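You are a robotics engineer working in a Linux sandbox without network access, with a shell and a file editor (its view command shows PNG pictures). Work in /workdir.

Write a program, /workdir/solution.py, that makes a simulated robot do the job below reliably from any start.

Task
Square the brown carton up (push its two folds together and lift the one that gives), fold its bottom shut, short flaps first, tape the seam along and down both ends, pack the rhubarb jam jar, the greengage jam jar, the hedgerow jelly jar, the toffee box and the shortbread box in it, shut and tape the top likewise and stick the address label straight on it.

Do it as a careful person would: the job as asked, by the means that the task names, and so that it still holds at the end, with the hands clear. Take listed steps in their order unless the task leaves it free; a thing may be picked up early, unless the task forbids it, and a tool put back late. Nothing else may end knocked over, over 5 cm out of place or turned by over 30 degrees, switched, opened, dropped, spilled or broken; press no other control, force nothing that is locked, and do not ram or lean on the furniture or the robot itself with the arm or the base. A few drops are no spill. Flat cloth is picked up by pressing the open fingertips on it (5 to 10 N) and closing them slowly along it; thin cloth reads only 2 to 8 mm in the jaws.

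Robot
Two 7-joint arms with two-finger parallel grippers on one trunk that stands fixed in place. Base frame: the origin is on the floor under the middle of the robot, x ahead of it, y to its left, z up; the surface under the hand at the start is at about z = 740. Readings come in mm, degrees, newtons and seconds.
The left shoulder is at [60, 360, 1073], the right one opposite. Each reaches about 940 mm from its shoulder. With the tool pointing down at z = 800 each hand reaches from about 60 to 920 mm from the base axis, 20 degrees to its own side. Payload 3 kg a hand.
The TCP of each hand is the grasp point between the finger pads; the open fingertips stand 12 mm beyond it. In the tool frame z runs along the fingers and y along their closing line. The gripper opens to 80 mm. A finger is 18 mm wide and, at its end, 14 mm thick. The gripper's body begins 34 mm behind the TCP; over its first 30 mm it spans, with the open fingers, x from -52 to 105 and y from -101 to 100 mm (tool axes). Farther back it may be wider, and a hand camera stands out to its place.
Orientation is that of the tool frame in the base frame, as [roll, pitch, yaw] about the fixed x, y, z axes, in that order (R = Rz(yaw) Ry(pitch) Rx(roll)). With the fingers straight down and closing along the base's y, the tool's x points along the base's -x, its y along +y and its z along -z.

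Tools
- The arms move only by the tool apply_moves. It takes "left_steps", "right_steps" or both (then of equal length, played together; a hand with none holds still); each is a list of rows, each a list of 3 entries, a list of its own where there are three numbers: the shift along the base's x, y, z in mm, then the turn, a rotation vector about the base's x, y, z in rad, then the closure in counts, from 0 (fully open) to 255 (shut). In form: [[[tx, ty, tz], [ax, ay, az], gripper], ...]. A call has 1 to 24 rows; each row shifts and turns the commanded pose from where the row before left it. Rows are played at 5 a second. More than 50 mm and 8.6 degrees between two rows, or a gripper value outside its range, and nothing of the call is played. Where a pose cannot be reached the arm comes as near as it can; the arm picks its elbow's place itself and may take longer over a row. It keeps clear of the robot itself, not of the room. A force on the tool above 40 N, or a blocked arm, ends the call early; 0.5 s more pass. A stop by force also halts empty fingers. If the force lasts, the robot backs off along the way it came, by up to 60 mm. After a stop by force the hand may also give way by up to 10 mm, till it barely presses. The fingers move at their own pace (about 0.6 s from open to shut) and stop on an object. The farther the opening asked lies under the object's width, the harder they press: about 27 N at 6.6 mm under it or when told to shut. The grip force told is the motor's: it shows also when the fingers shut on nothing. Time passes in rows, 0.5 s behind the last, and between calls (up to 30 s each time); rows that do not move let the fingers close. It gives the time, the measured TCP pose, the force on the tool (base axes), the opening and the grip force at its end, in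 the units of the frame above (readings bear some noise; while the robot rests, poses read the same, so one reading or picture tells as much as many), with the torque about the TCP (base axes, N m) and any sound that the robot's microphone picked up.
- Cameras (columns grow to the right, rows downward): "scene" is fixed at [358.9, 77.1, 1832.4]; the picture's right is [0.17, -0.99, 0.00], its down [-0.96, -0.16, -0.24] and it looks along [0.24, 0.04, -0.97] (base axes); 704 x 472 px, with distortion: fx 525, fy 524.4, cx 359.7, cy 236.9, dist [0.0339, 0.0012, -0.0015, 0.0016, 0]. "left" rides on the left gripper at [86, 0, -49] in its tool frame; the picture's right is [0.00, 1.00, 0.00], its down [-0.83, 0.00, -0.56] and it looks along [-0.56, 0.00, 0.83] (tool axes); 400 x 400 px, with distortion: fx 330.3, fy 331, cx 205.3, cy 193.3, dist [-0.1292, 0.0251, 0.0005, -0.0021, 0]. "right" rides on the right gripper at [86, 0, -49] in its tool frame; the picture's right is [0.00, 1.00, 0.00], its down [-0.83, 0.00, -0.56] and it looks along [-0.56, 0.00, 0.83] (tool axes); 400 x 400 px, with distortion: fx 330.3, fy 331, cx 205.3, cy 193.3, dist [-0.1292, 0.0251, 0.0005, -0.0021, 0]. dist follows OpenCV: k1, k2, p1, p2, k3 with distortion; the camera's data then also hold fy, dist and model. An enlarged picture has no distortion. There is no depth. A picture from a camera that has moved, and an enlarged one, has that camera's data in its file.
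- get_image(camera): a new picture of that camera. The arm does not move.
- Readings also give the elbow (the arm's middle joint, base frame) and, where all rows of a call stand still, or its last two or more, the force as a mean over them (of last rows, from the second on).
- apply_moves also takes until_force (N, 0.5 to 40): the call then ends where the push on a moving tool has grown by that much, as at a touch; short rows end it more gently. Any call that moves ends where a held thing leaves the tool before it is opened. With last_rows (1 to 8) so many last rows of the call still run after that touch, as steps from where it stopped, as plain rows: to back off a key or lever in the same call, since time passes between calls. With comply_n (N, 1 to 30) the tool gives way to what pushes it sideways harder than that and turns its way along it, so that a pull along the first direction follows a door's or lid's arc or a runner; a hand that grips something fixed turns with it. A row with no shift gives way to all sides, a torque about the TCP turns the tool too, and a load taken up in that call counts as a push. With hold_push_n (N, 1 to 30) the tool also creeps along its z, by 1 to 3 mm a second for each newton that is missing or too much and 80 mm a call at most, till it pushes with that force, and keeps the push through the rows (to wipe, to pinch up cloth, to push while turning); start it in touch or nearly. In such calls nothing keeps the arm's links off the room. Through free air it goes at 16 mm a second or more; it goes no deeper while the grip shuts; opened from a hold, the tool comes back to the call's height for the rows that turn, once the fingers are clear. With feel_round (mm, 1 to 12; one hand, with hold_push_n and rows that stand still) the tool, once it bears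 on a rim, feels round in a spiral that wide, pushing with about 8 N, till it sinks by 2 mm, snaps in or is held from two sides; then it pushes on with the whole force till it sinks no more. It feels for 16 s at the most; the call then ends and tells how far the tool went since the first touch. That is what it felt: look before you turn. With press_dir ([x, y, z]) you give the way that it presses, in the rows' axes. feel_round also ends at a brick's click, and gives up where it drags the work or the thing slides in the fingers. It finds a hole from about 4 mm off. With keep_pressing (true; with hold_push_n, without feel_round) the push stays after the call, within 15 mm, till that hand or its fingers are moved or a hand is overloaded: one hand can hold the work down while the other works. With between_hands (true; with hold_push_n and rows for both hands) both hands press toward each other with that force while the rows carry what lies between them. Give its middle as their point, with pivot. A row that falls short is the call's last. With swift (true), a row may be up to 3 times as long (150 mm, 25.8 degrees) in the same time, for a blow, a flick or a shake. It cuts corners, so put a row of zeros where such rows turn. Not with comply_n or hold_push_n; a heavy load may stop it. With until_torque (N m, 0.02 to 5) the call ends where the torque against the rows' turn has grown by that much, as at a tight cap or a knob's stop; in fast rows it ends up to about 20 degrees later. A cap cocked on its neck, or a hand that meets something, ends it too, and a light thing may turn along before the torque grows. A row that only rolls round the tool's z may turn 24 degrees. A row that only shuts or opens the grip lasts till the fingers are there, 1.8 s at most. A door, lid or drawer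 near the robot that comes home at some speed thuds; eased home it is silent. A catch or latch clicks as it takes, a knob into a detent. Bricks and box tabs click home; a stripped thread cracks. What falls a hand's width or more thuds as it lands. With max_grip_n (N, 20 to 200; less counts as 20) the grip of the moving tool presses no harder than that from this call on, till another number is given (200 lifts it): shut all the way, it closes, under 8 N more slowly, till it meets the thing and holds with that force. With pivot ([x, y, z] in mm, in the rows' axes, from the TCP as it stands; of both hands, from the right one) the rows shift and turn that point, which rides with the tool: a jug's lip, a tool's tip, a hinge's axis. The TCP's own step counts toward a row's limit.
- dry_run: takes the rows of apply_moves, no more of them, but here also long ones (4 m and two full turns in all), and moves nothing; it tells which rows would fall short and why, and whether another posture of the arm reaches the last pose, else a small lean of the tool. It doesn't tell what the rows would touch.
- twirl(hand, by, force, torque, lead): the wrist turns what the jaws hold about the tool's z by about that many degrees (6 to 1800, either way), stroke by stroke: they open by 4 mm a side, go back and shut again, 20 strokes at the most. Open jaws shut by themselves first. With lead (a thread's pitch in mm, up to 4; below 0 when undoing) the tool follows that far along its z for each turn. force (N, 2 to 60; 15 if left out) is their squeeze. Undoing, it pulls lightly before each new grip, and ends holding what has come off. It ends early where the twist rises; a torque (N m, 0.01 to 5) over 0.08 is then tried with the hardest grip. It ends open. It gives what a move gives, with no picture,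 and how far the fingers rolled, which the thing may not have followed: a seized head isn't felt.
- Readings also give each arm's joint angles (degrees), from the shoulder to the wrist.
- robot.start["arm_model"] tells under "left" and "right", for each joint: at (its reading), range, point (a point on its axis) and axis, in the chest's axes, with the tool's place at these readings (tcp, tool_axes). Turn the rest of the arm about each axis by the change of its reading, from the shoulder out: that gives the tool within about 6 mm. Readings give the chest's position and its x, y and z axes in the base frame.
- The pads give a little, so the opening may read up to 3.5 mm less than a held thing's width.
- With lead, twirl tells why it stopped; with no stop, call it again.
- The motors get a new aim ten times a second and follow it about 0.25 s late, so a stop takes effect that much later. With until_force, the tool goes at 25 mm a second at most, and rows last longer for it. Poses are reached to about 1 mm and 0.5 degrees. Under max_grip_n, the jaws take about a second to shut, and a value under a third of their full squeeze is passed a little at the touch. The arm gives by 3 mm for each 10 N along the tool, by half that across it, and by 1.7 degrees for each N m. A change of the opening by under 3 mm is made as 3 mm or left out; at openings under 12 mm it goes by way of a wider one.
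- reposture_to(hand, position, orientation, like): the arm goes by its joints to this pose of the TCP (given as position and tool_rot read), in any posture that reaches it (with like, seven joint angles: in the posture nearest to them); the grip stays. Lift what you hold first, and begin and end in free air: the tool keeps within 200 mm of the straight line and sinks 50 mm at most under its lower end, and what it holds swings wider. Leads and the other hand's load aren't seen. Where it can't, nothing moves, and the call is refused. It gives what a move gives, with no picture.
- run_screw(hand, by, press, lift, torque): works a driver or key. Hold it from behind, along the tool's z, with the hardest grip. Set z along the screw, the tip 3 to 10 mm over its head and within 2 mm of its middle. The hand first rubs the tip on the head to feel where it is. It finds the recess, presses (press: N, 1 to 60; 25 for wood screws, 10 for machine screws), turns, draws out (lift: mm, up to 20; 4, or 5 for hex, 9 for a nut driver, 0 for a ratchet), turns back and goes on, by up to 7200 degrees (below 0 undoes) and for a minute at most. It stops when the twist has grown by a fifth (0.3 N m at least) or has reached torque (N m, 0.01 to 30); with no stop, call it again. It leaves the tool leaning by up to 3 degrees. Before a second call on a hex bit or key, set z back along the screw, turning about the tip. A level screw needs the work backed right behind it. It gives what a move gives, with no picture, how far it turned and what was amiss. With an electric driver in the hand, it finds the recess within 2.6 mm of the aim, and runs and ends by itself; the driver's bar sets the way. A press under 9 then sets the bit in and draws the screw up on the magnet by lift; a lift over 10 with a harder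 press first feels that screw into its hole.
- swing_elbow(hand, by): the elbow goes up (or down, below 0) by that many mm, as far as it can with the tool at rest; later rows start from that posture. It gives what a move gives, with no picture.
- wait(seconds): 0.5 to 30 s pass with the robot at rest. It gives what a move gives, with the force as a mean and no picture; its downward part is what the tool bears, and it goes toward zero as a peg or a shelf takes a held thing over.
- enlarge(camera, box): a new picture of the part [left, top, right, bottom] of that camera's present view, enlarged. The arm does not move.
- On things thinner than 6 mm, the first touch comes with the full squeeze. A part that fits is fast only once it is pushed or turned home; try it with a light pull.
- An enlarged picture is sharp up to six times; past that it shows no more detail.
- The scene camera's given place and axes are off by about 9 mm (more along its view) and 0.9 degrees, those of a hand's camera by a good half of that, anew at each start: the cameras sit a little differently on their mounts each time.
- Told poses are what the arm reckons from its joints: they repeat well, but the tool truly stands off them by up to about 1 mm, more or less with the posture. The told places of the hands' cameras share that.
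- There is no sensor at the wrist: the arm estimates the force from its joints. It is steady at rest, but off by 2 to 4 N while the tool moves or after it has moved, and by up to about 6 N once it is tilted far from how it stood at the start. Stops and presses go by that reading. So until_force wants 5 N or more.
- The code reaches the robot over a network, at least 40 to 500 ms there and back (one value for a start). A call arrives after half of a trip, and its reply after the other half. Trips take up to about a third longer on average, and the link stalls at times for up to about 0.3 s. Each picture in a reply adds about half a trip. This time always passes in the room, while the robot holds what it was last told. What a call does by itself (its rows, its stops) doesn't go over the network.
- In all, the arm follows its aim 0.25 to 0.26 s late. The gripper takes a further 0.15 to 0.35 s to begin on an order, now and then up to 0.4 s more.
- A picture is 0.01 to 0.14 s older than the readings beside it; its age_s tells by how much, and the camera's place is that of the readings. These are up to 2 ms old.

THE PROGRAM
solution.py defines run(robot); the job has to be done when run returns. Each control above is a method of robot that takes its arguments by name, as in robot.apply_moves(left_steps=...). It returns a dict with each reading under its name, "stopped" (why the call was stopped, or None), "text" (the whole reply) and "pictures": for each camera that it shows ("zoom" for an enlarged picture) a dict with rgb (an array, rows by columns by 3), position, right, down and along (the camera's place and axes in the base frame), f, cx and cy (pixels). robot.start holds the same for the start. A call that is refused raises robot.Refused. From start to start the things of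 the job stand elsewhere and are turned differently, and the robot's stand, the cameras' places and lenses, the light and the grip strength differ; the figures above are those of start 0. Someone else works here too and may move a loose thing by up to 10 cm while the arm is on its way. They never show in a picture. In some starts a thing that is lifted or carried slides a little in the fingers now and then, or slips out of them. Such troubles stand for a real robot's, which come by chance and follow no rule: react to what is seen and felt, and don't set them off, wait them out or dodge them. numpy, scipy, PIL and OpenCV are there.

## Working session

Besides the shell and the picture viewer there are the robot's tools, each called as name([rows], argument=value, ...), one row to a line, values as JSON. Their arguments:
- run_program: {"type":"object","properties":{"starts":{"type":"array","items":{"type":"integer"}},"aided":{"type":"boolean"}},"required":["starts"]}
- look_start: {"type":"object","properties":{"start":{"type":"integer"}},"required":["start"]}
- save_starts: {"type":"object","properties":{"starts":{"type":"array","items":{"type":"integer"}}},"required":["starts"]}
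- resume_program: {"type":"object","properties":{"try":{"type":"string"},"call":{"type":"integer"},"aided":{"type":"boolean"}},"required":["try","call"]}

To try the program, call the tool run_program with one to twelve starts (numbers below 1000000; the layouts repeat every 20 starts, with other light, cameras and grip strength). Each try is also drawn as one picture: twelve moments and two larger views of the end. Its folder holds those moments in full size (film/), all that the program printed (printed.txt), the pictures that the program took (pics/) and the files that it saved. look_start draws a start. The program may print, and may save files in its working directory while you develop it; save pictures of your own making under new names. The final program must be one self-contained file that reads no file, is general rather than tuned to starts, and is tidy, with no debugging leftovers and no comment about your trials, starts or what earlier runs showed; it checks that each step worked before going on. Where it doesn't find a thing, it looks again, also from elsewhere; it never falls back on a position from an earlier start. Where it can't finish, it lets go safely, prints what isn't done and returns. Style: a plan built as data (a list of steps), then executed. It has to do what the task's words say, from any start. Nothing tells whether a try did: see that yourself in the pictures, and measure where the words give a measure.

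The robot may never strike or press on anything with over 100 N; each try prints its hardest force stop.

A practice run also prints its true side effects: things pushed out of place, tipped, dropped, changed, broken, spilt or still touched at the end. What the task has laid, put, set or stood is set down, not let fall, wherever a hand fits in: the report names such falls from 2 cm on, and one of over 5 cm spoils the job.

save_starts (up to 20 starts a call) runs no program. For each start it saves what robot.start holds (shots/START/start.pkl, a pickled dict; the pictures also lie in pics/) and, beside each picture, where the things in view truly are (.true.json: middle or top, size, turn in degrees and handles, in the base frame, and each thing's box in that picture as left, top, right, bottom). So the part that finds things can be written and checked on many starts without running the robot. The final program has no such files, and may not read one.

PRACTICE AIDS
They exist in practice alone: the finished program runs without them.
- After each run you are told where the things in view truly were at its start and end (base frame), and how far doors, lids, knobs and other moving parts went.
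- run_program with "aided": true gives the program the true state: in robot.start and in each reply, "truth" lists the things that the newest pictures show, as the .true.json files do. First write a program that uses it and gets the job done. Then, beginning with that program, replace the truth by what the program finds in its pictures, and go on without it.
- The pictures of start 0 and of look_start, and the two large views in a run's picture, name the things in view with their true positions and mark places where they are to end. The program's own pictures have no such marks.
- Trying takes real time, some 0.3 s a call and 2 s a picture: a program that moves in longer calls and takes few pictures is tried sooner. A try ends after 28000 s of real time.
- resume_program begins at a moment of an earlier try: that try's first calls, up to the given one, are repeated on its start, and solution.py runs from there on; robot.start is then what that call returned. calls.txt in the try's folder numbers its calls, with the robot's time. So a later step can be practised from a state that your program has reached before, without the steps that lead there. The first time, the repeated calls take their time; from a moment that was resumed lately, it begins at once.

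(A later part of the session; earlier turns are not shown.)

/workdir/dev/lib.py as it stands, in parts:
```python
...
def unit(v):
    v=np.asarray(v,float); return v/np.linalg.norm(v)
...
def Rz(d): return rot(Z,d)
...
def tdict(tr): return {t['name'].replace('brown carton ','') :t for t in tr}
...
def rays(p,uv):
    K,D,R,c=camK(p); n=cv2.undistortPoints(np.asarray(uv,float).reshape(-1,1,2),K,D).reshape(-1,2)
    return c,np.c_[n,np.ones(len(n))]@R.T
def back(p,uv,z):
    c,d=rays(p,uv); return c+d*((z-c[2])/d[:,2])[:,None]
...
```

View /workdir/view/a.png

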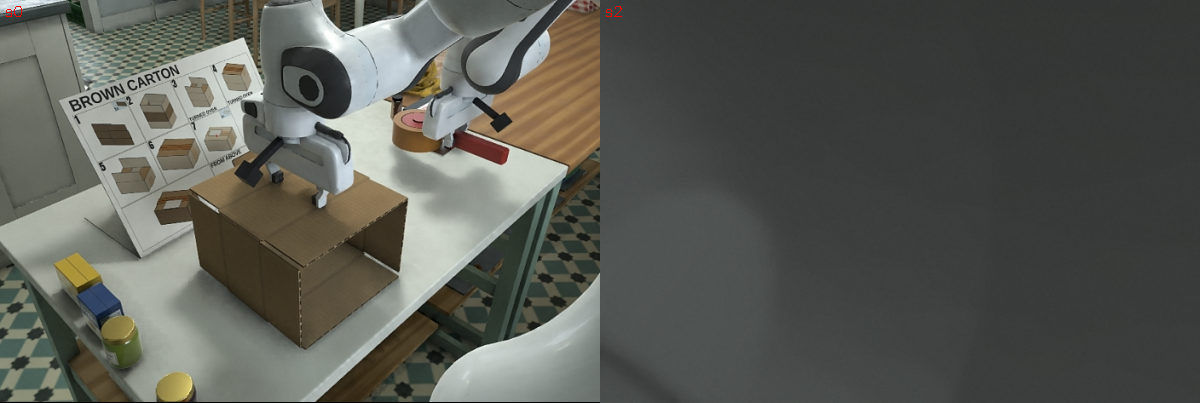

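```bash
cd /workdir && ls runs && cat dev/lib.py
```

```text
002_start1
003_start3
004_start3
005_start6
006_start2
008_start9
009_start3
010_start3
011_start3
012_start3
013_start3
014_start3
015_start3
016_start3
017_start3
import numpy as np, json, cv2, pickle
from scipy.spatial.transform import Rotation as Rot, Slerp
np.set_printoptions(precision=1,suppress=True,linewidth=160)
def unit(v):
    v=np.asarray(v,float); return v/np.linalg.norm(v)
def frame(z,x=None,y=None):
    z=unit(z)
    if y is None:
        x=np.asarray(x,float); x=unit(x-z*(x@z)); y=np.cross(z,x)
    else:
        y=np.asarray(y,float); y=unit(y-z*(y@z)); x=np.cross(y,z)
    return np.column_stack([x,y,z])
def rot(axis,deg): return Rot.from_rotvec(unit(axis)*np.radians(deg)).as_matrix()
DOWN=frame([0,0,-1],x=[-1,0,0])
X,Y,Z=np.eye(3)
def Rz(d): return rot(Z,d)
CAMP=np.array([86,0,-49.]); CAMA=unit([-0.561,0,0.828])
class Bot:
    def __init__(s,robot):
        s.r=robot; s.last=robot.start; s.p={}; s.R={}; s.g={}; s.n=0
        for h in('left','right'):
            s.sync(h); w=s.last[h+'_grip_width']
            s.g[h]=255 if s.last[h+'_grasp_force']>8 else int(np.clip(round((80-w)/80*255),0,255))
    def sync(s,h):
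        s.p[h],s.R[h]=s.pose(h)
    def pose(s,h):
        return np.array(s.last[h+'_position'],float),Rot.from_euler('xyz',s.last[h+'_tool_rot'],degrees=True).as_matrix()
    def F(s,h): return np.array(s.last[h+'_ft_force'])
    def q(s,h): return np.array(s.last[h+'_joint angles'])
    def w(s,h): return s.last[h+'_grip_width']
    def show(s,tag=''):
        t=s.last
        print(f"[{s.n}] {tag} t={t['clock']} stop={t['stopped']}")
        for h in('left','right'):
            print('   ',h[0],np.array(t[h+'_position']),np.array(t[h+'_tool_rot']),'F',np.array(t[h+'_ft_force']),'w',t[h+'_grip_width'],t[h+'_grasp_force'],'q',np.round(s.q(h)).astype(int))
    def call(s,name,**kw):
        r=getattr(s.r,name)(**kw); s.n+=1
        if 'left_position' in r: s.last=r
        return r
    def go(s,left=None,right=None,step=40,turn=7,hold=0,**kw):
        """each: list of (p,R,g) waypoints"""
        way={h:w for h,w in(('left',left),('right',right)) if w is not None}
        for h in way:
            if isinstance(way[h],tuple): way[h]=[way[h]]
        n=max(len(w) for w in way.values())
        rows={h:[] for h in way}; cur={h:(s.p[h],s.R[h],s.g[h]) for h in way}; track={h:[] for h in way}
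        for i in range(n):
            tg={};k=1
            for h,w in way.items():
                e=w[min(i,len(w)-1)]; e=tuple(e)+(None,)*(3-len(e))
                e=tuple(c if a is None else a for a,c in zip(e,cur[h]))
                d=np.asarray(e[0],float)-cur[h][0]; a=Rot.from_matrix(e[1]@cur[h][1].T).as_rotvec()
                tg[h]=(e,d,a); k=max(k,int(np.ceil(np.linalg.norm(d)/step-1e-6)),int(np.ceil(np.degrees(np.linalg.norm(a))/turn-1e-6)))
            for h,(e,d,a) in tg.items():
                for j in range(k):
                    rows[h].append([(d/k).tolist(),(a/k).tolist(),int(e[2])])
                    track[h].append((cur[h][0]+d*(j+1)/k,Rot.from_rotvec(a*(j+1)/k).as_matrix()@cur[h][1],int(e[2])))
                cur[h]=(np.asarray(e[0],float),e[1],int(e[2]))
        for h in way:
            rows[h]+=[[[0,0,0],[0,0,0],cur[h][2]]]*hold; track[h]+=[cur[h]]*hold
        N=len(next(iter(rows.values())))
        for i in range(0,N,24):
            r=s.call('apply_moves',**{h+'_steps':rows[h][i:i+24] for h in way},**kw)
            for h in way: s.p[h],s.R[h],s.g[h]=track[h][min(i+24,N)-1]
            if r['stopped']:
                print('STOP',r['stopped'][:75]) if 'as much as was asked' not in r['stopped'] else 0
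                for h in way: s.sync(h)
                return r
            for h in way:
                e=np.linalg.norm(s.pose(h)[0]-s.p[h])
                if e>22: print('SHORT',s.n,h,round(e),s.q(h).round()); s.sync(h)
        return r
    def mv(s,h,p=None,R=None,g=None,**kw): return s.go(**{h:(p,R,g)},**kw)
    def by(s,h,d,**kw): return s.mv(h,s.p[h]+np.array(d,float),**kw)
    def grip(s,h,g,**kw): return s.mv(h,g=g,**kw)
    def pic(s,cam,name=None,box=None):
        r=s.call('get_image',camera=cam) if box is None else s.call('enlarge',camera=cam,box=box)
        p=r['pictures'][cam if box is None else 'zoom']; s.truth=r.get('truth')
        if name:
            cv2.imwrite(name+'.png',p['rgb'][:,:,::-1]); pickle.dump((p,s.truth,{k:v for k,v in s.last.items() if k!='pictures'}),open(name+'.pkl','wb'))
        return p
    def rep(s,h,p,R,like=None):
        kw={} if like is None else {'like':list(map(float,like))}
        r=s.call('reposture_to',hand=h,position=list(map(float,p)),orientation=Rot.from_matrix(R).as_euler('xyz',degrees=True).tolist(),**kw); s.sync(h); return r
def look_pose(target,along,dist,down):
    """tool pose with the hand camera looking at target; down = picture's down hint"""
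    a=unit(along); d=np.asarray(down,float); d=unit(d-a*(d@a)); r=np.cross(d,a)
    Rc=np.column_stack([r,d,a]); Rt=np.column_stack([[0,1,0],np.cross(CAMA,[0,1,0]),CAMA])
    R=Rc@Rt.T
    return np.asarray(target,float)-a*dist-R@CAMP,R
def tdict(tr): return {t['name'].replace('brown carton ','') :t for t in tr}
def camK(p):
    return np.array([[p['f'],0,p['cx']],[0,p.get('fy',p['f']),p['cy']],[0,0,1.]]),np.array(p.get('dist',np.zeros(5)),float),np.column_stack([p['right'],p['down'],p['along']]),np.array(p['position'],float)
def proj(p,P):
    K,D,R,c=camK(p); Q=(np.asarray(P,float).reshape(-1,3)-c)@R
    return cv2.projectPoints(Q,np.zeros(3),np.zeros(3),K,D)[0].reshape(-1,2)
def rays(p,uv):
    K,D,R,c=camK(p); n=cv2.undistortPoints(np.asarray(uv,float).reshape(-1,1,2),K,D).reshape(-1,2)
    return c,np.c_[n,np.ones(len(n))]@R.T
def back(p,uv,z):
    c,d=rays(p,uv); return c+d*((z-c[2])/d[:,2])[:,None]
def ortho(p,z,x0,x1,y0,y1,res):
    xs=np.arange(x1,x0,-res); ys=np.arange(y1,y0,-res); Yy,Xx=np.meshgrid(ys,xs)
    uv=proj(p,np.c_[Xx.ravel(),Yy.ravel(),np.full(Xx.size,z)]).astype(np.float32).reshape(Xx.shape+(2,))
    return cv2.remap(p['rgb'],uv[...,0],uv[...,1],cv2.INTER_LINEAR)
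def tr(b,tag=''):
    t=b.last.get('truth') or []
    T=tdict(t); c=T.get('brown carton')
    s=' '.join(f"{''.join(w[0] if w not in('back','bottom') else w[:2] for w in n.split())}={v['now']:.0f}" for n,v in sorted(T.items()) if 'now' in v)
    print(f'[{b.n}]',tag,c and (c['centre'],c['yaw'],c['tilt']),s,'FL',b.F('left'),'FR',b.F('right'))
    return T
def G(w): return int(np.clip(round((80-w)/80*255),0,255))
GOODS=['rhubarb jam jar','greengage jam jar','hedgerow jelly jar','toffee box','shortbread box']
def wrap(a,m=180): return (a+m/2)%m-m/2
def move_good(b,t,xy,yaw_to=0):
    c=np.array(t['centre']); z=t['foot_top_z'][1]-17
    y0=0 if 'jar' in t['name'] else wrap(t['yaw'])
    R=Rz(y0)@DOWN
    b.go(left=[(np.r_[b.p['left'][:2],max(b.p['left'][2],860)],None,0),(np.r_[c[:2],860],R,0),(np.r_[c[:2],z],R,0)])
    b.grip('left',255)
    R=Rz(yaw_to)@DOWN
    b.go(left=[(np.r_[c[:2],z+75],),(np.r_[xy,z+75],R),(np.r_[xy,z+12],R),(np.r_[xy,z+.5],R)])
    b.grip('left',0); b.mv('left',np.r_[xy,860])
def truth(b):
    b.pic('scene'); return tdict(b.truth)

def tr(b,tag=''):
    t=b.last.get('truth') or []
    T=tdict(t); c=T.get('brown carton')
    ab={'back':'B','front':'F','left':'L','right':'R','bottom':'b','top':'t','flap':'','wall':'w'}
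    s=' '.join(f"{''.join(ab.get(w,w) for w in n.split())}{v['now']:.0f}" for n,v in sorted(T.items()) if 'now' in v)
    f=lambda v:','.join(f'{x:.0f}' for x in v)
    print(f'[{b.n}]',tag,c and f"({f(c['centre'])} y{c['yaw']:.0f} t{c['tilt']})",s,'|',f(b.F('left')),'|',f(b.F('right')))
    return T
GRASP=np.array([-37,-16,0.]); ROLLER=np.array([145,-50,0.]); BLADE=np.array([134,-24,0.])
RG=DOWN.copy()   # tool axes in gun frame
def gun_pose(roller,Rg): return np.asarray(roller,float)+Rg@(GRASP-ROLLER),Rg@RG
def gtr(b,tag=''):
    T=tdict(b.last.get('truth') or []); g=T.get('red tape gun'); f=lambda v:','.join(f'{x:.0f}' for x in v)
    p,R=b.pose('right'); s=''
    if g: s=f"gun in tool {f((np.array(g['centre'])-p)@R@RG.T)} yaw{g['yaw']:.0f} t{g['tilt']}"
    c=T.get('brown carton')
    print(f'[{b.n}]',tag,s,c and f(c['centre']),'| L',f(b.F('left')),'| R',f(b.F('right')),'M',np.round(b.last['right_moment'],2).tolist(),'w',b.w('right'),[n for n in T if 'tape' in n and 'gun' not in n],b.last.get('sound') or '')
```

```bash
cd /workdir && cat dev/kin.py && cat solution.py && cat runs/015_start3/solution.py && cat tools/cat.py
```

```text
import numpy as np, pickle
from scipy.spatial.transform import Rotation as Rot
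M=pickle.load(open('/workdir/shots/0/start.pkl','rb'))['arm_model']
CH=np.array([0,0,1073.])
def rv(a,t):
    K=np.array([[0,-a[2],a[1]],[a[2],0,-a[0]],[-a[1],a[0],0]]); return np.eye(3)+np.sin(t)*K+(1-np.cos(t))*K@K
class Kin:
    def __init__(s,h):
        m=M[h]; s.at=np.array(m['at']); s.rng=np.array(m['range']); s.pt=np.array(m['point'])+CH
        s.ax=np.array(m['axis']); s.ax/=np.linalg.norm(s.ax,axis=1)[:,None]; s.tcp=np.array(m['tcp'])+CH; s.R0=Rot.from_matrix(np.array(m['tool_axes']).T).as_matrix(); s.h=h
    def fk(s,q):
        R=np.eye(3); t=np.zeros(3); P=[];A=[]
        for i in range(7):
            P.append(R@s.pt[i]+t); A.append(R@s.ax[i])
            Q=rv(s.ax[i],np.radians(q[i]-s.at[i])); t=t+R@(s.pt[i]-Q@s.pt[i]); R=R@Q
        return R@s.tcp+t,R@s.R0,np.array(P),np.array(A)
    def jac(s,q):
        p,R,P,A=s.fk(q); return p,R,np.vstack([np.cross(A,p-P).T/300,A.T])
    def ik(s,p,R,q,it=60,null=0.0,pref=None,margin=3):
        q=np.array(q,float); lo,hi=s.rng[:,0]+margin,s.rng[:,1]-margin
        for _ in range(it):
            p0,R0,J=s.jac(q); e=np.r_[(p-p0)/300,Rot.from_matrix(R@R0.T).as_rotvec()]
            n=np.linalg.norm(e)
            if n<1e-4 and not null: break
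            if n>.4: e*=.4/n
            Jp=J.T@np.linalg.inv(J@J.T+1e-4*np.eye(6)); dq=Jp@e
            if null:
                u=(2*q-lo-hi)/(hi-lo); g=-u**5 if pref is None else np.radians(pref-q)
                dq+=null*(np.eye(7)-Jp@J)@g
            q=np.clip(q+np.degrees(dq),lo,hi)
        p0,R0,_,_=s.fk(q)
        return q,np.linalg.norm(p-p0)+np.degrees(Rot.from_matrix(R@R0.T).magnitude())
    def margin(s,q): return np.min(np.minimum(q-s.rng[:,0],s.rng[:,1]-q))
K={h:Kin(h) for h in M}
if __name__=='__main__':
    np.set_printoptions(precision=1,suppress=True)
    for h in K:
        print(h,*K[h].fk([0,0,0,90,0,90,0]),sep='\n')
import sys; sys.path.insert(0,'/workdir/dev')
from lib import *
def run(robot):
    b=Bot(robot); b.grip('right',0); T=tr(b)
    c=np.array([615,-311,769.]); Rg=Rz(-1)
    p=c+Rg@GRASP
    b.go(right=[(b.p['right']+[0,0,40],),([p[0],p[1],960],Rg@RG,0)])
    b.go(left=[([597,110,990],Rz(-90)@DOWN,0),([597,100,921],)],right=[([p[0],p[1],830],),(p,)])
    b.grip('right',255); gtr(b,'grip'); print(b.last['right_grasp_force'])
    b.go(left=[([597,100,914],),([597,114,913],)],step=4); tr(b)
    b.by('right',[0,0,70],step=15); gtr(b,'lift')
    b.pic('scene','s0')
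    ro=c+Rg@ROLLER+[0,0,70]
    b.go(right=[gun_pose(ro+[-80,130,0],Rz(45)),gun_pose([570,-45,823],Rz(90))],step=25,turn=5,hold=3); gtr(b,'at')
    for y in (-24,-20,-17,-14,-12):
        b.go(right=gun_pose([570,y,823],Rz(90)),step=5,hold=2); gtr(b,y)
    for x in (585,600,620,640):
        b.go(right=gun_pose([x,y,823],Rz(90)),step=5,hold=2); gtr(b,x)
    print(b.last['text'][-300:])
    b.go(right=gun_pose([640,-60,823],Rz(90)),step=5,hold=2); gtr(b,'away')
    b.pic('scene','s1'); 
    b.go(left=[([597,114,1000],),([450,450,1050],)]); tr(b)
    b.pic('scene','s2',[300,80,560,260]); 
import sys; sys.path.insert(0,'/workdir/dev')
from lib import *
def run(robot):
    b=Bot(robot); 
    b.mv('right',[600,10,766]); b.grip('right',0,hold=4,hold_push_n=12); b.sync('right')
    b.mv('right',[590,50,b.p['right'][2]],Rz(-5)@DOWN,step=10,turn=3,hold_push_n=12); b.sync('right')
    b.by('right',[0,0,60]); T=tr(b)
    c=np.array(T['brown carton']['centre']); c[2]=740; Q=Rz(T['brown carton']['yaw']+90)
    W=lambda x,y,z: c+Q@np.array([x,y,z],float)
    g=G(55)
    def L(y,z,a):
        a=np.radians(a); R=Q@frame([0,-np.sin(a),-np.cos(a)],x=[0,1,0]); return W(0,y,z)-R@[-9,0,12],R,g
    def Rr(y,z,a=11):
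        R=Q@rot(X,a)@DOWN; return W(0,y,z)-R@[0,-40,12],R,0
    b.go(left=L(125,160,0),right=Rr(-285,100))
    b.go(left=[L(121,30,0),L(121,1,0),L(100,1,0)],right=[Rr(-282,30),Rr(-282,3.7),Rr(-260,3.7)],step=10); tr(b)
    dl,dr=15,15
    Ls,Rs=[],[]
    for th in (4,6,9,12,16,20,25,30,38,45,52,60,68,75,82,86):
        t=np.radians(th); k=np.interp(th,[2,6,14,30],[1,1,.5,.2]); al=np.interp(th,[25,80],[0,35]); z=1+18*np.sin(np.radians(al))
        Ls.append(L(115-dl*k+3.5*np.sin(t),z,al)); Rs.append(Rr(-115-160*np.cos(t)+dr*k-3.5*np.sin(t),160*np.sin(t)-1.9))
    b.go(left=Ls[:6],right=Rs[:6],step=10); tr(b)
    b.go(left=Ls[6:],right=Rs[6:],step=10); tr(b)
    top=lambda th,dz=0: Rr(-115-3.5-160*np.cos(np.radians(th)),7+160*np.sin(np.radians(th))+dz,0)
    b.go(right=Rr(-115-160*np.cos(np.radians(88))-3.5,150),step=4); tr(b)
    b.go(left=[(b.p['left']+Q@[0,20,10],),(b.p['left']+Q@[0,60,130],),([450,450,1000],DOWN)]); T=tr(b)
    b.go(right=top(90,-2),step=4,turn=2); tr(b)
    for a in (100,110,120,130):
        b.go(right=top(a,-2),step=8); tr(b,a)
    for a in (120,110,100,90,80):
        b.go(right=top(a,0),step=8); tr(b,a)
    b.by('right',[0,0,30],step=8); tr(b)
    b.call('wait',seconds=5); tr(b)
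    b.pic('scene','s2')
import sys,cv2,numpy as np,glob
# cat.py out cols width files...
out,cols,w=sys.argv[1],int(sys.argv[2]),int(sys.argv[3])
ims=[]
for f in sys.argv[4:]:
    im=cv2.imread(f); h=int(im.shape[0]*w/im.shape[1]); im=cv2.resize(im,(w,h),interpolation=cv2.INTER_AREA if w<im.shape[1] else cv2.INTER_CUBIC)
    cv2.putText(im,f.split('/')[-1][:-4],(4,16),0,0.5,(0,0,255),1); ims.append(im)
rows=[]
for i in range(0,len(ims),cols):
    r=ims[i:i+cols]; H=max(x.shape[0] for x in r)
    r=[np.pad(x,((0,H-x.shape[0]),(0,0),(0,0))) for x in r]
    while len(r)<cols: r.append(r[0]*0)
    rows.append(np.hstack(r))
cv2.imwrite('/workdir/view/'+out+'.png',np.vstack(rows))
```

View /workdir/start0/pics/000_scene.png

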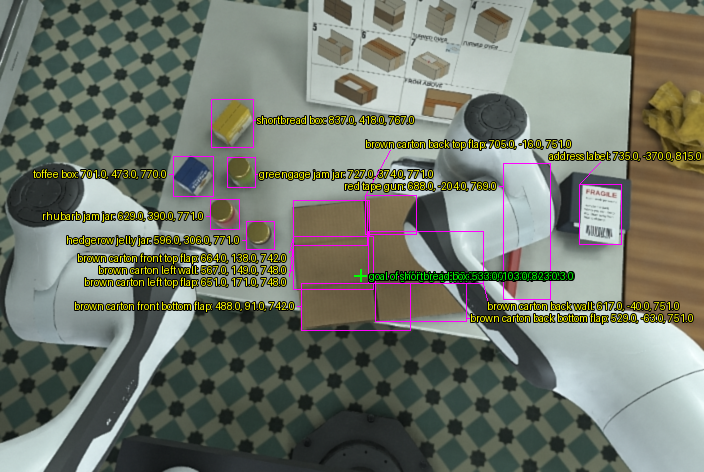

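```bash
cd /workdir && ls -t view | head -50; cat runs/017_start3/printed.txt; cat runs/017_start3/calls.txt | tail -30; python3 -c "
import json
for t in json.load(open('shots/3/pics/000_scene.true.json')) if False else []: print(t)
"; ls shots/3 shots/3/pics
```

```text
a.png
b.png
m18.png
m12.png
m6.png
m0.png
[1]  (597,113,742 y-91 t0) Bb0 Bt0 Bw95 Fb0 Ft0 Lb-0 Lw85 Rb0 Rw85 | 1,-1,-0 | -0,-0,-1
[4] grip gun in tool 37,17,-0 yaw-1 t0 597,113,742 | L 0,-0,1 | R 0,0,1 M [-0.01, 0.09, 0.07] w 21.8 [] 
43.7
[5]  (597,113,742 y-91 t0) Bb0 Bt0 Bw90 Lb-0 Lt-0 Lw90 Rb0 Rw90 | -3,-2,18 | -4,1,0
[6] lift gun in tool 37,17,-0 yaw-1 t0 597,113,742 | L -2,-2,17 | R -0,-1,-3 M [-0.05, 0.21, 0.05] w 21.8 [] 
[8] at gun in tool 36,16,-0 yaw90 t0 597,113,742 | L -2,-2,18 | R -1,-0,-3 M [-0.34, -0.3, -0.02] w 21.8 [] 
[9] -24 gun in tool 36,16,-1 yaw90 t0 597,113,742 | L -2,-2,18 | R -2,0,-3 M [-0.37, -0.43, 0.02] w 21.8 [] 
[10] -20 gun in tool 36,16,-1 yaw90 t0 597,113,742 | L -2,-2,18 | R -2,1,-3 M [-0.38, -0.49, 0.05] w 21.8 [] 
[11] -17 gun in tool 36,17,-0 yaw90 t0 597,113,742 | L -2,-2,18 | R -0,1,-4 M [-0.27, -0.27, 0.06] w 21.8 [] 
[12] -14 gun in tool 36,16,-1 yaw90 t0 597,113,742 | L -2,-2,18 | R -2,0,-2 M [-0.32, -0.29, 0.02] w 21.8 [] 
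[13] -12 gun in tool 36,16,-1 yaw90 t0 597,113,742 | L -2,-2,18 | R -1,-1,-2 M [-0.15, -0.24, 0.06] w 21.8 [] 
[14] 585 gun in tool 36,16,-0 yaw90 t0 597,113,742 | L -2,-2,18 | R -0,2,-4 M [-0.54, -0.12, 0.0] w 21.8 [] 
[15] 600 gun in tool 36,16,-0 yaw90 t0 597,113,742 | L -2,-2,17 | R -2,-0,-4 M [-0.28, -0.31, -0.02] w 21.8 [] 
[16] 620 gun in tool 35,17,-0 yaw90 t0 597,113,742 | L -2,-2,18 | R -2,0,-4 M [-0.4, -0.19, 0.03] w 21.8 [] 
[17] 640 gun in tool 36,16,-0 yaw90 t0 597,113,742 | L -2,-2,18 | R -1,1,-5 M [-0.49, -0.13, 0.05] w 21.8 [] 
t_grasp_force: 44.2
right_joint angles: [3.0, 27.6, 13.2, 122.2, -11.4, 31.2, -65.1]
right_elbow: [276.1, -330.1, 1316.1]
right joints allow a turn about the tool's z of: [230.0, -170.0]
chest position: [-0.3, 0.0, 1073.2]
chest axes: [[1.0, 0.0, 0.0003], [0.0, 1.0, 0.0001], [-0.0003, -0.0001, 1.0]]
[18] away gun in tool 35,17,-1 yaw90 t0 597,113,742 | L -2,-2,18 | R -1,1,-3 M [-0.46, -0.12, 0.05] w 21.8 [] 
[20]  (597,113,742 y-91 t0) Bb0 Bt0 Bw90 Ft0 Lb-0 Lw90 Rb0 Rw90 | 3,-2,-1 | -1,0,-4
40 75.2 s apply_moves
41 79.7 s apply_moves
42 81.5 s apply_moves
43 82.2 s apply_moves
44 85.8 s apply_moves
45 116.3 s wait
46 119.9 s apply_moves
47 121.2 s apply_moves
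48 131.7 s wait
49 132.4 s apply_moves
50 135.2 s apply_moves
51 138.9 s apply_moves
52 140.3 s apply_moves
53 142.0 s apply_moves
54 143.6 s apply_moves
55 143.6 s get_image
56 148.6 s apply_moves
57 150.5 s apply_moves
58 151.7 s apply_moves
59 152.9 s apply_moves
60 154.0 s apply_moves
61 155.2 s apply_moves
62 156.7 s apply_moves
63 158.2 s apply_moves
64 160.0 s apply_moves
65 161.7 s apply_moves
66 164.7 s apply_moves
67 164.7 s get_image
68 167.9 s apply_moves
69 168.0 s enlarge
shots/3:
pics
start.pkl

shots/3/pics:
000_left.json
000_left.png
000_left.true.json
000_right.json
000_right.png
000_right.true.json
000_scene.json
000_scene.png
000_scene.true.json
```

```bash
cd /workdir && ls runs/003_start3 runs/004_start3 runs/005_start6 runs/006_start2 runs/008_start9 runs/002_start1 | grep -v pkl; ls runs/004_start3/pics | head -30
```

```text
runs/002_start1:
pics

runs/003_start3:
film
film.png
pics
printed.txt
solution.py

runs/004_start3:
calls.txt
film
film.png
g1.png
g2.png
l1.png
pics
printed.txt
s.png
solution.py
z1.png
z2.png
z3.png

runs/005_start6:
calls.txt
film
film.png
g1.png
g2.png
pics
printed.txt
solution.py
z0.png
z1.png
z2.png
z3.png
z4.png

runs/006_start2:
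calls.txt
film
film.png
l1.png
pics
printed.txt
r1.png
s0.png
s1.png
solution.py

runs/008_start9:
calls.txt
film
film.png
pics
printed.txt
solution.py
000_left.json
000_left.png
000_right.json
000_right.png
000_scene.json
000_scene.png
002_scene.json
002_scene.png
003_zoom.json
003_zoom.png
004_zoom.json
004_zoom.png
005_zoom.json
005_zoom.png
007_zoom.json
007_zoom.png
009_zoom.json
009_zoom.png
012_zoom.json
012_zoom.png
```

```bash
cd /workdir && python3 tools/cat.py a 3 600 runs/004_start3/{g1,g2,l1,z1,z2,z3}.png && python3 tools/cat.py b 3 600 runs/005_start6/{g1,g2,z0,z1,z2,z3,z4}.png
```

```text
(no output)
```

View /workdir/view/a.png

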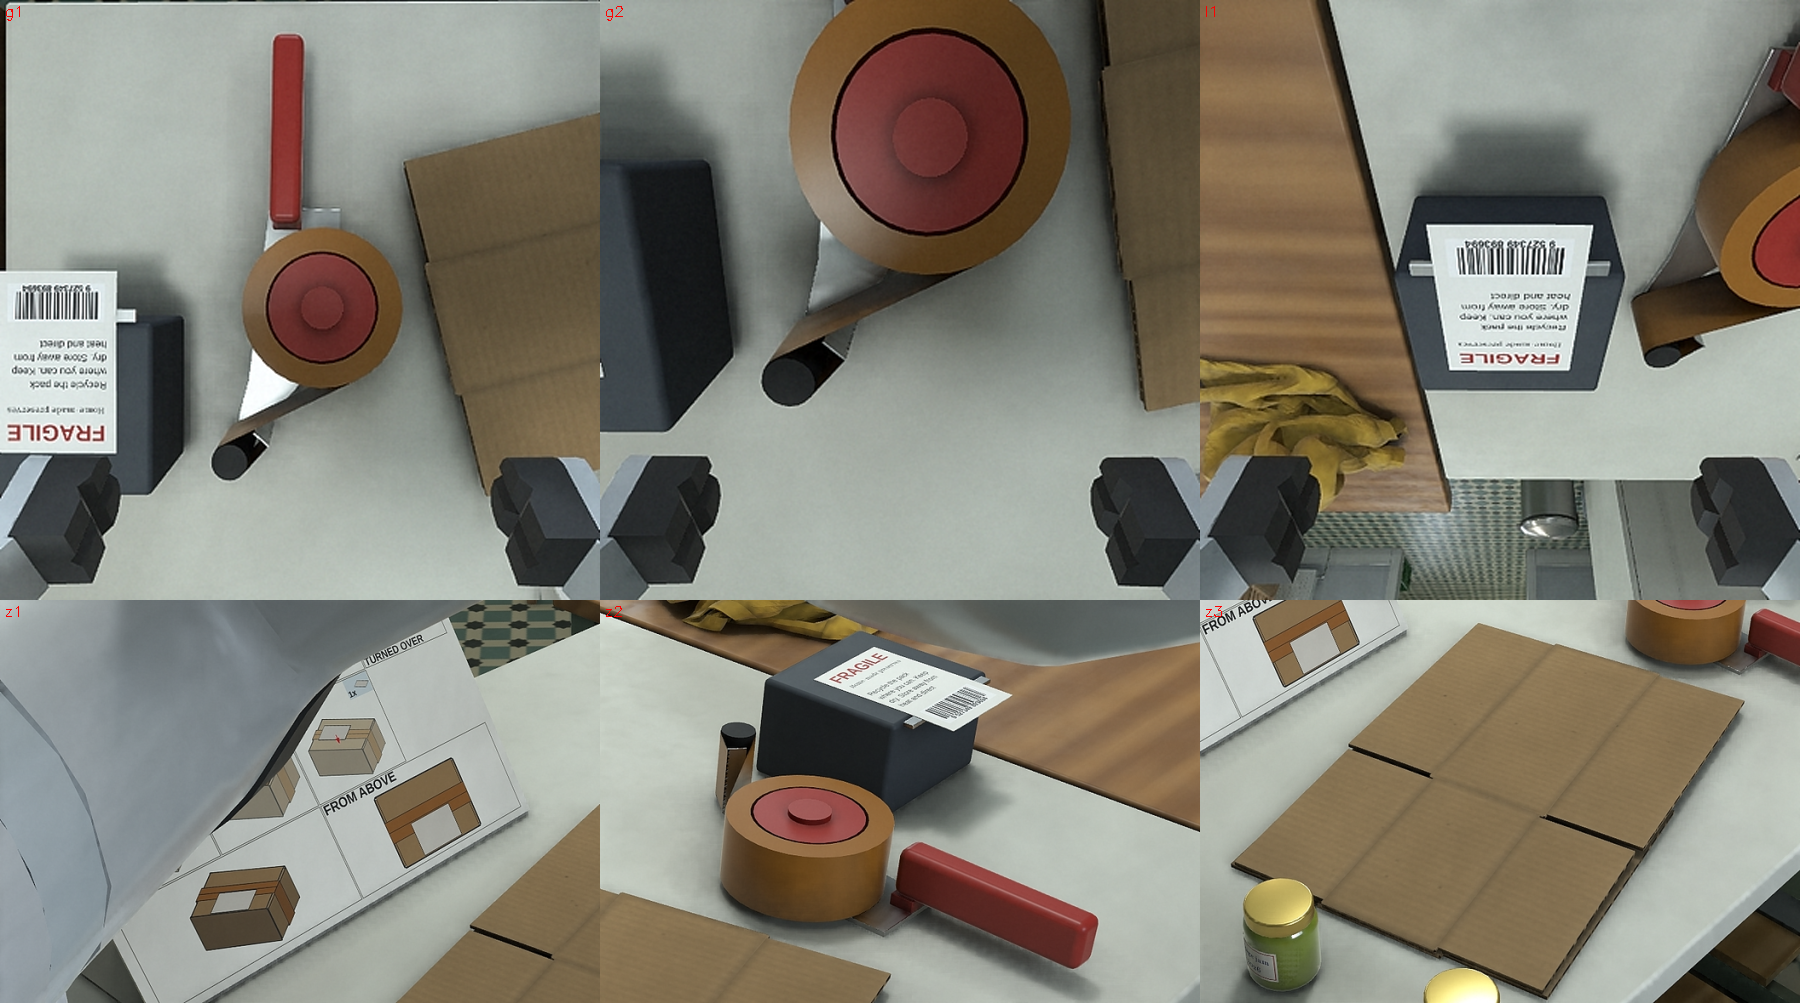

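View /workdir/view/b.png

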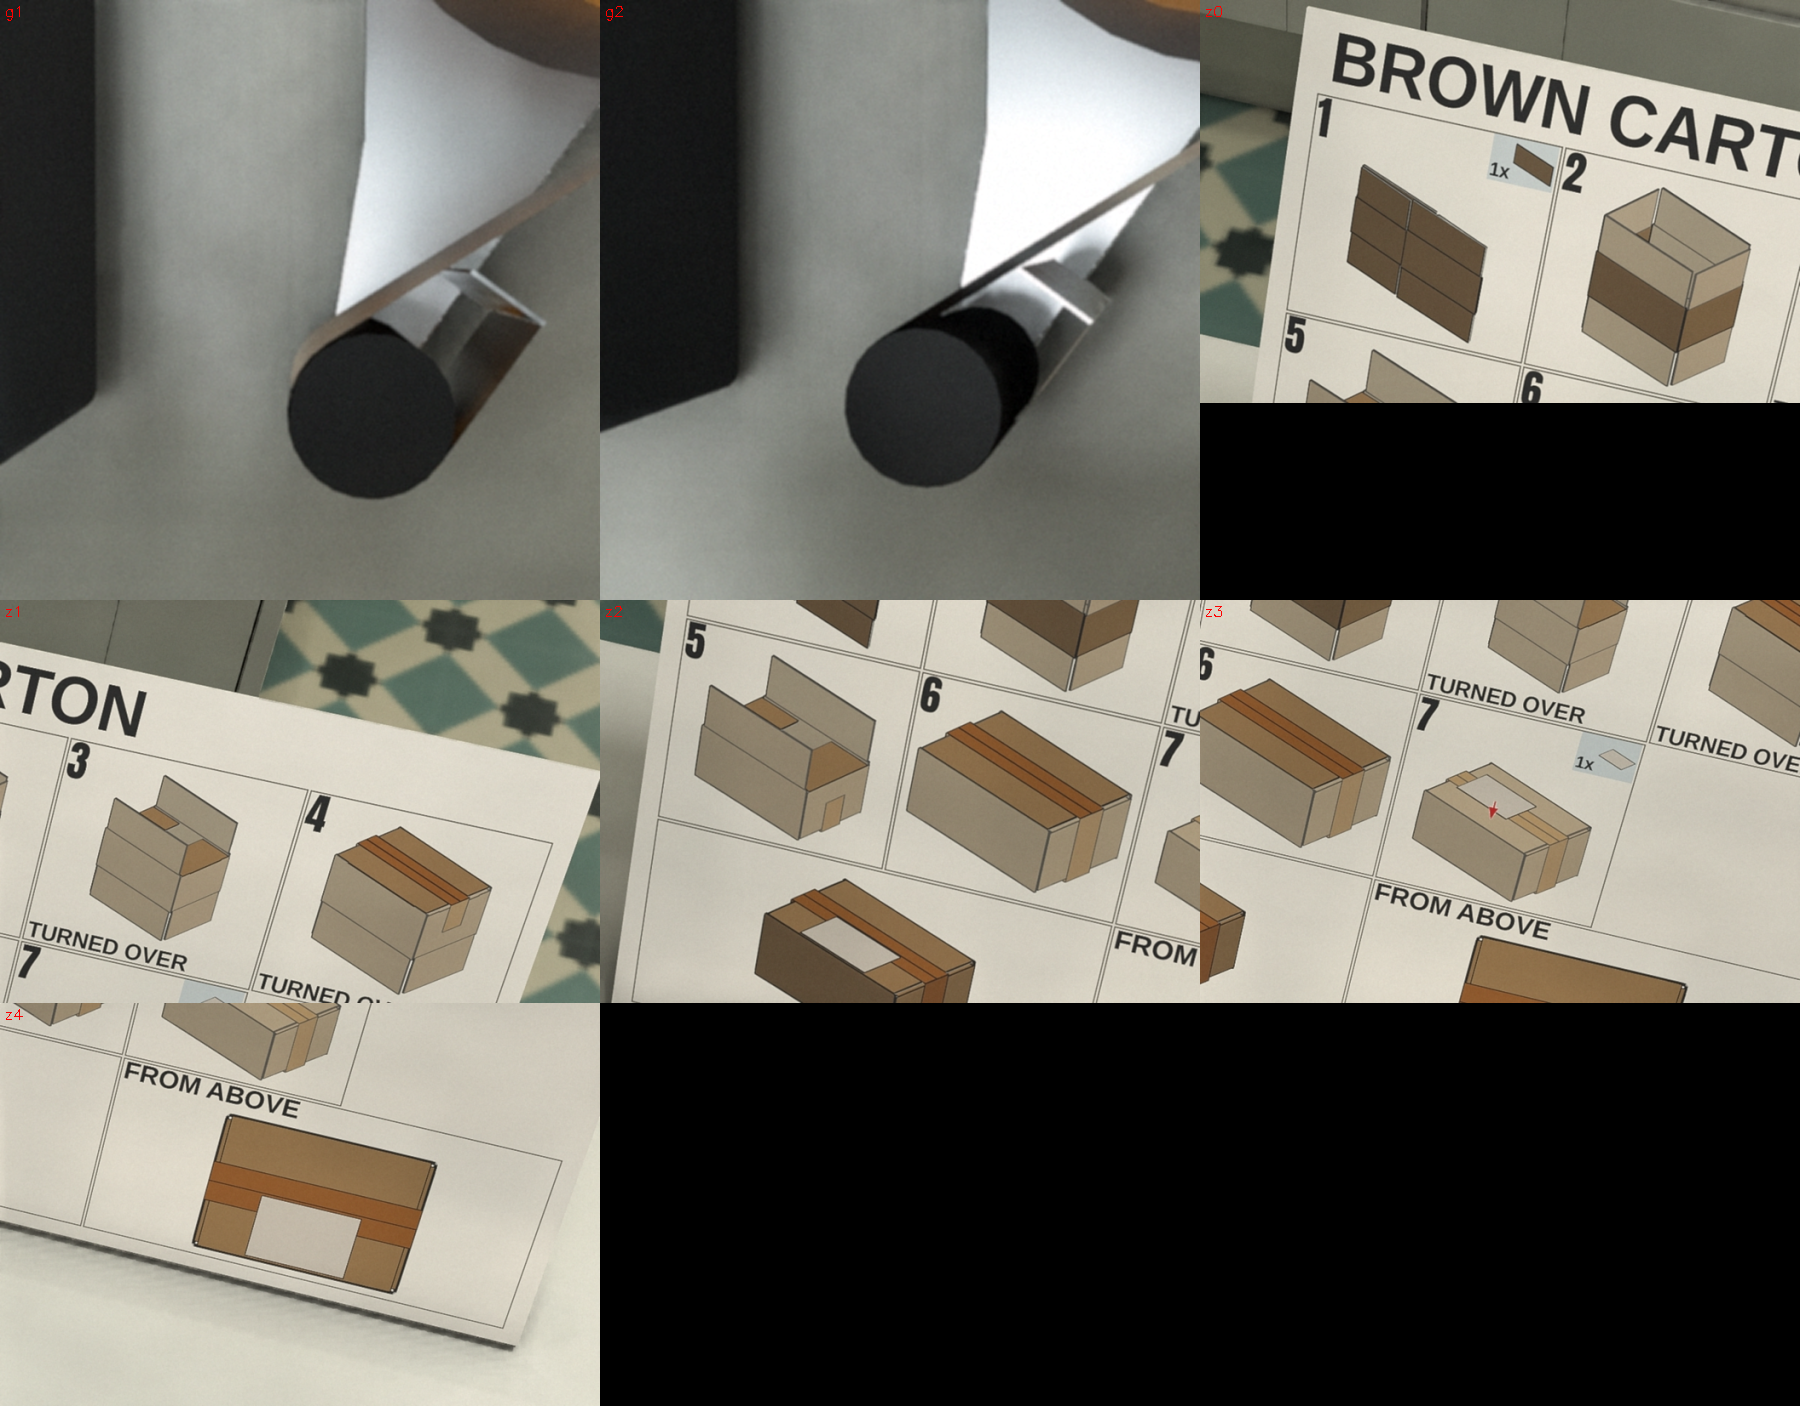

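```bash
cd /workdir && cat > /tmp/a.py <<'E'
import sys; sys.path.insert(0,'/workdir/dev')
from lib import *
def tri(obs):
    A=np.zeros((3,3));b=np.zeros(3)
    for p,uv in obs:
        c,d=rays(p,uv); d=unit(d[0]); M=np.eye(3)-np.outer(d,d); A+=M; b+=M@c
    return np.linalg.solve(A,b)
for run,pts in(('004_start3',{'roller':[(231,461),(790-600,380)],'roll':[(322,307),(930-600,137)]}),('005_start6',{'roller':[(372,414),(923-600,407)],'blade':[(545,323),(1093-600,320)]})):
    P=[pickle.load(open(f'runs/{run}/{n}.pkl','rb')) for n in('g1','g2')]
    g=tdict(P[0][1])['red tape gun']; print(g)
    for k,v in pts.items():
        obs=[(p[0],np.array(uv)/1.5) for p,uv in zip(P,v)]
        Xw=tri(obs); print(k,Xw,Rz(-g['yaw'])@(Xw-g['centre']),[Rz(-g['yaw'])@(back(p,uv,796)[0]-g['centre']) for p,uv in obs])
    print([ (p[0]['position'],p[0]['f']) for p in P])
E
python3 /tmp/a.py
```

```text
{'name': 'red tape gun', 'centre': [615.0, -311.0, 769.0], 'size': [307.0, 125.0, 58.0], 'yaw': -1.0, 'tilt': 0, 'foot_top_z': [740.0, 798.0], 'handles': [[521.0, -327.0, 769.0]]}
roller [ 756.9 -363.6  796.4] [142.8 -50.1  27.4] [array([143.8, -49.1,  27. ]), array([142.1, -51.3,  27. ])]
roll [ 651.8 -302.6  821.1] [36.6  9.  52.1] [array([37.8, 10.8, 27. ]), array([35.5,  9.3, 27. ])]
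[(array([ 640.7, -310.6, 1100.2]), 298.1), (array([ 657.1, -311.5,  980.2]), 298.1)]Traceback (most recent call last):
  File "/tmp/a.py", line 10, in <module>
    g=tdict(P[0][1])['red tape gun']; print(g)
      ~~~~~^^^^^^^^^
  File "/workdir/dev/lib.py", line 91, in tdict
    def tdict(tr): return {t['name'].replace('brown carton ','') :t for t in tr}
                                                                             ^^
TypeError: 'NoneType' object is not iterable
```

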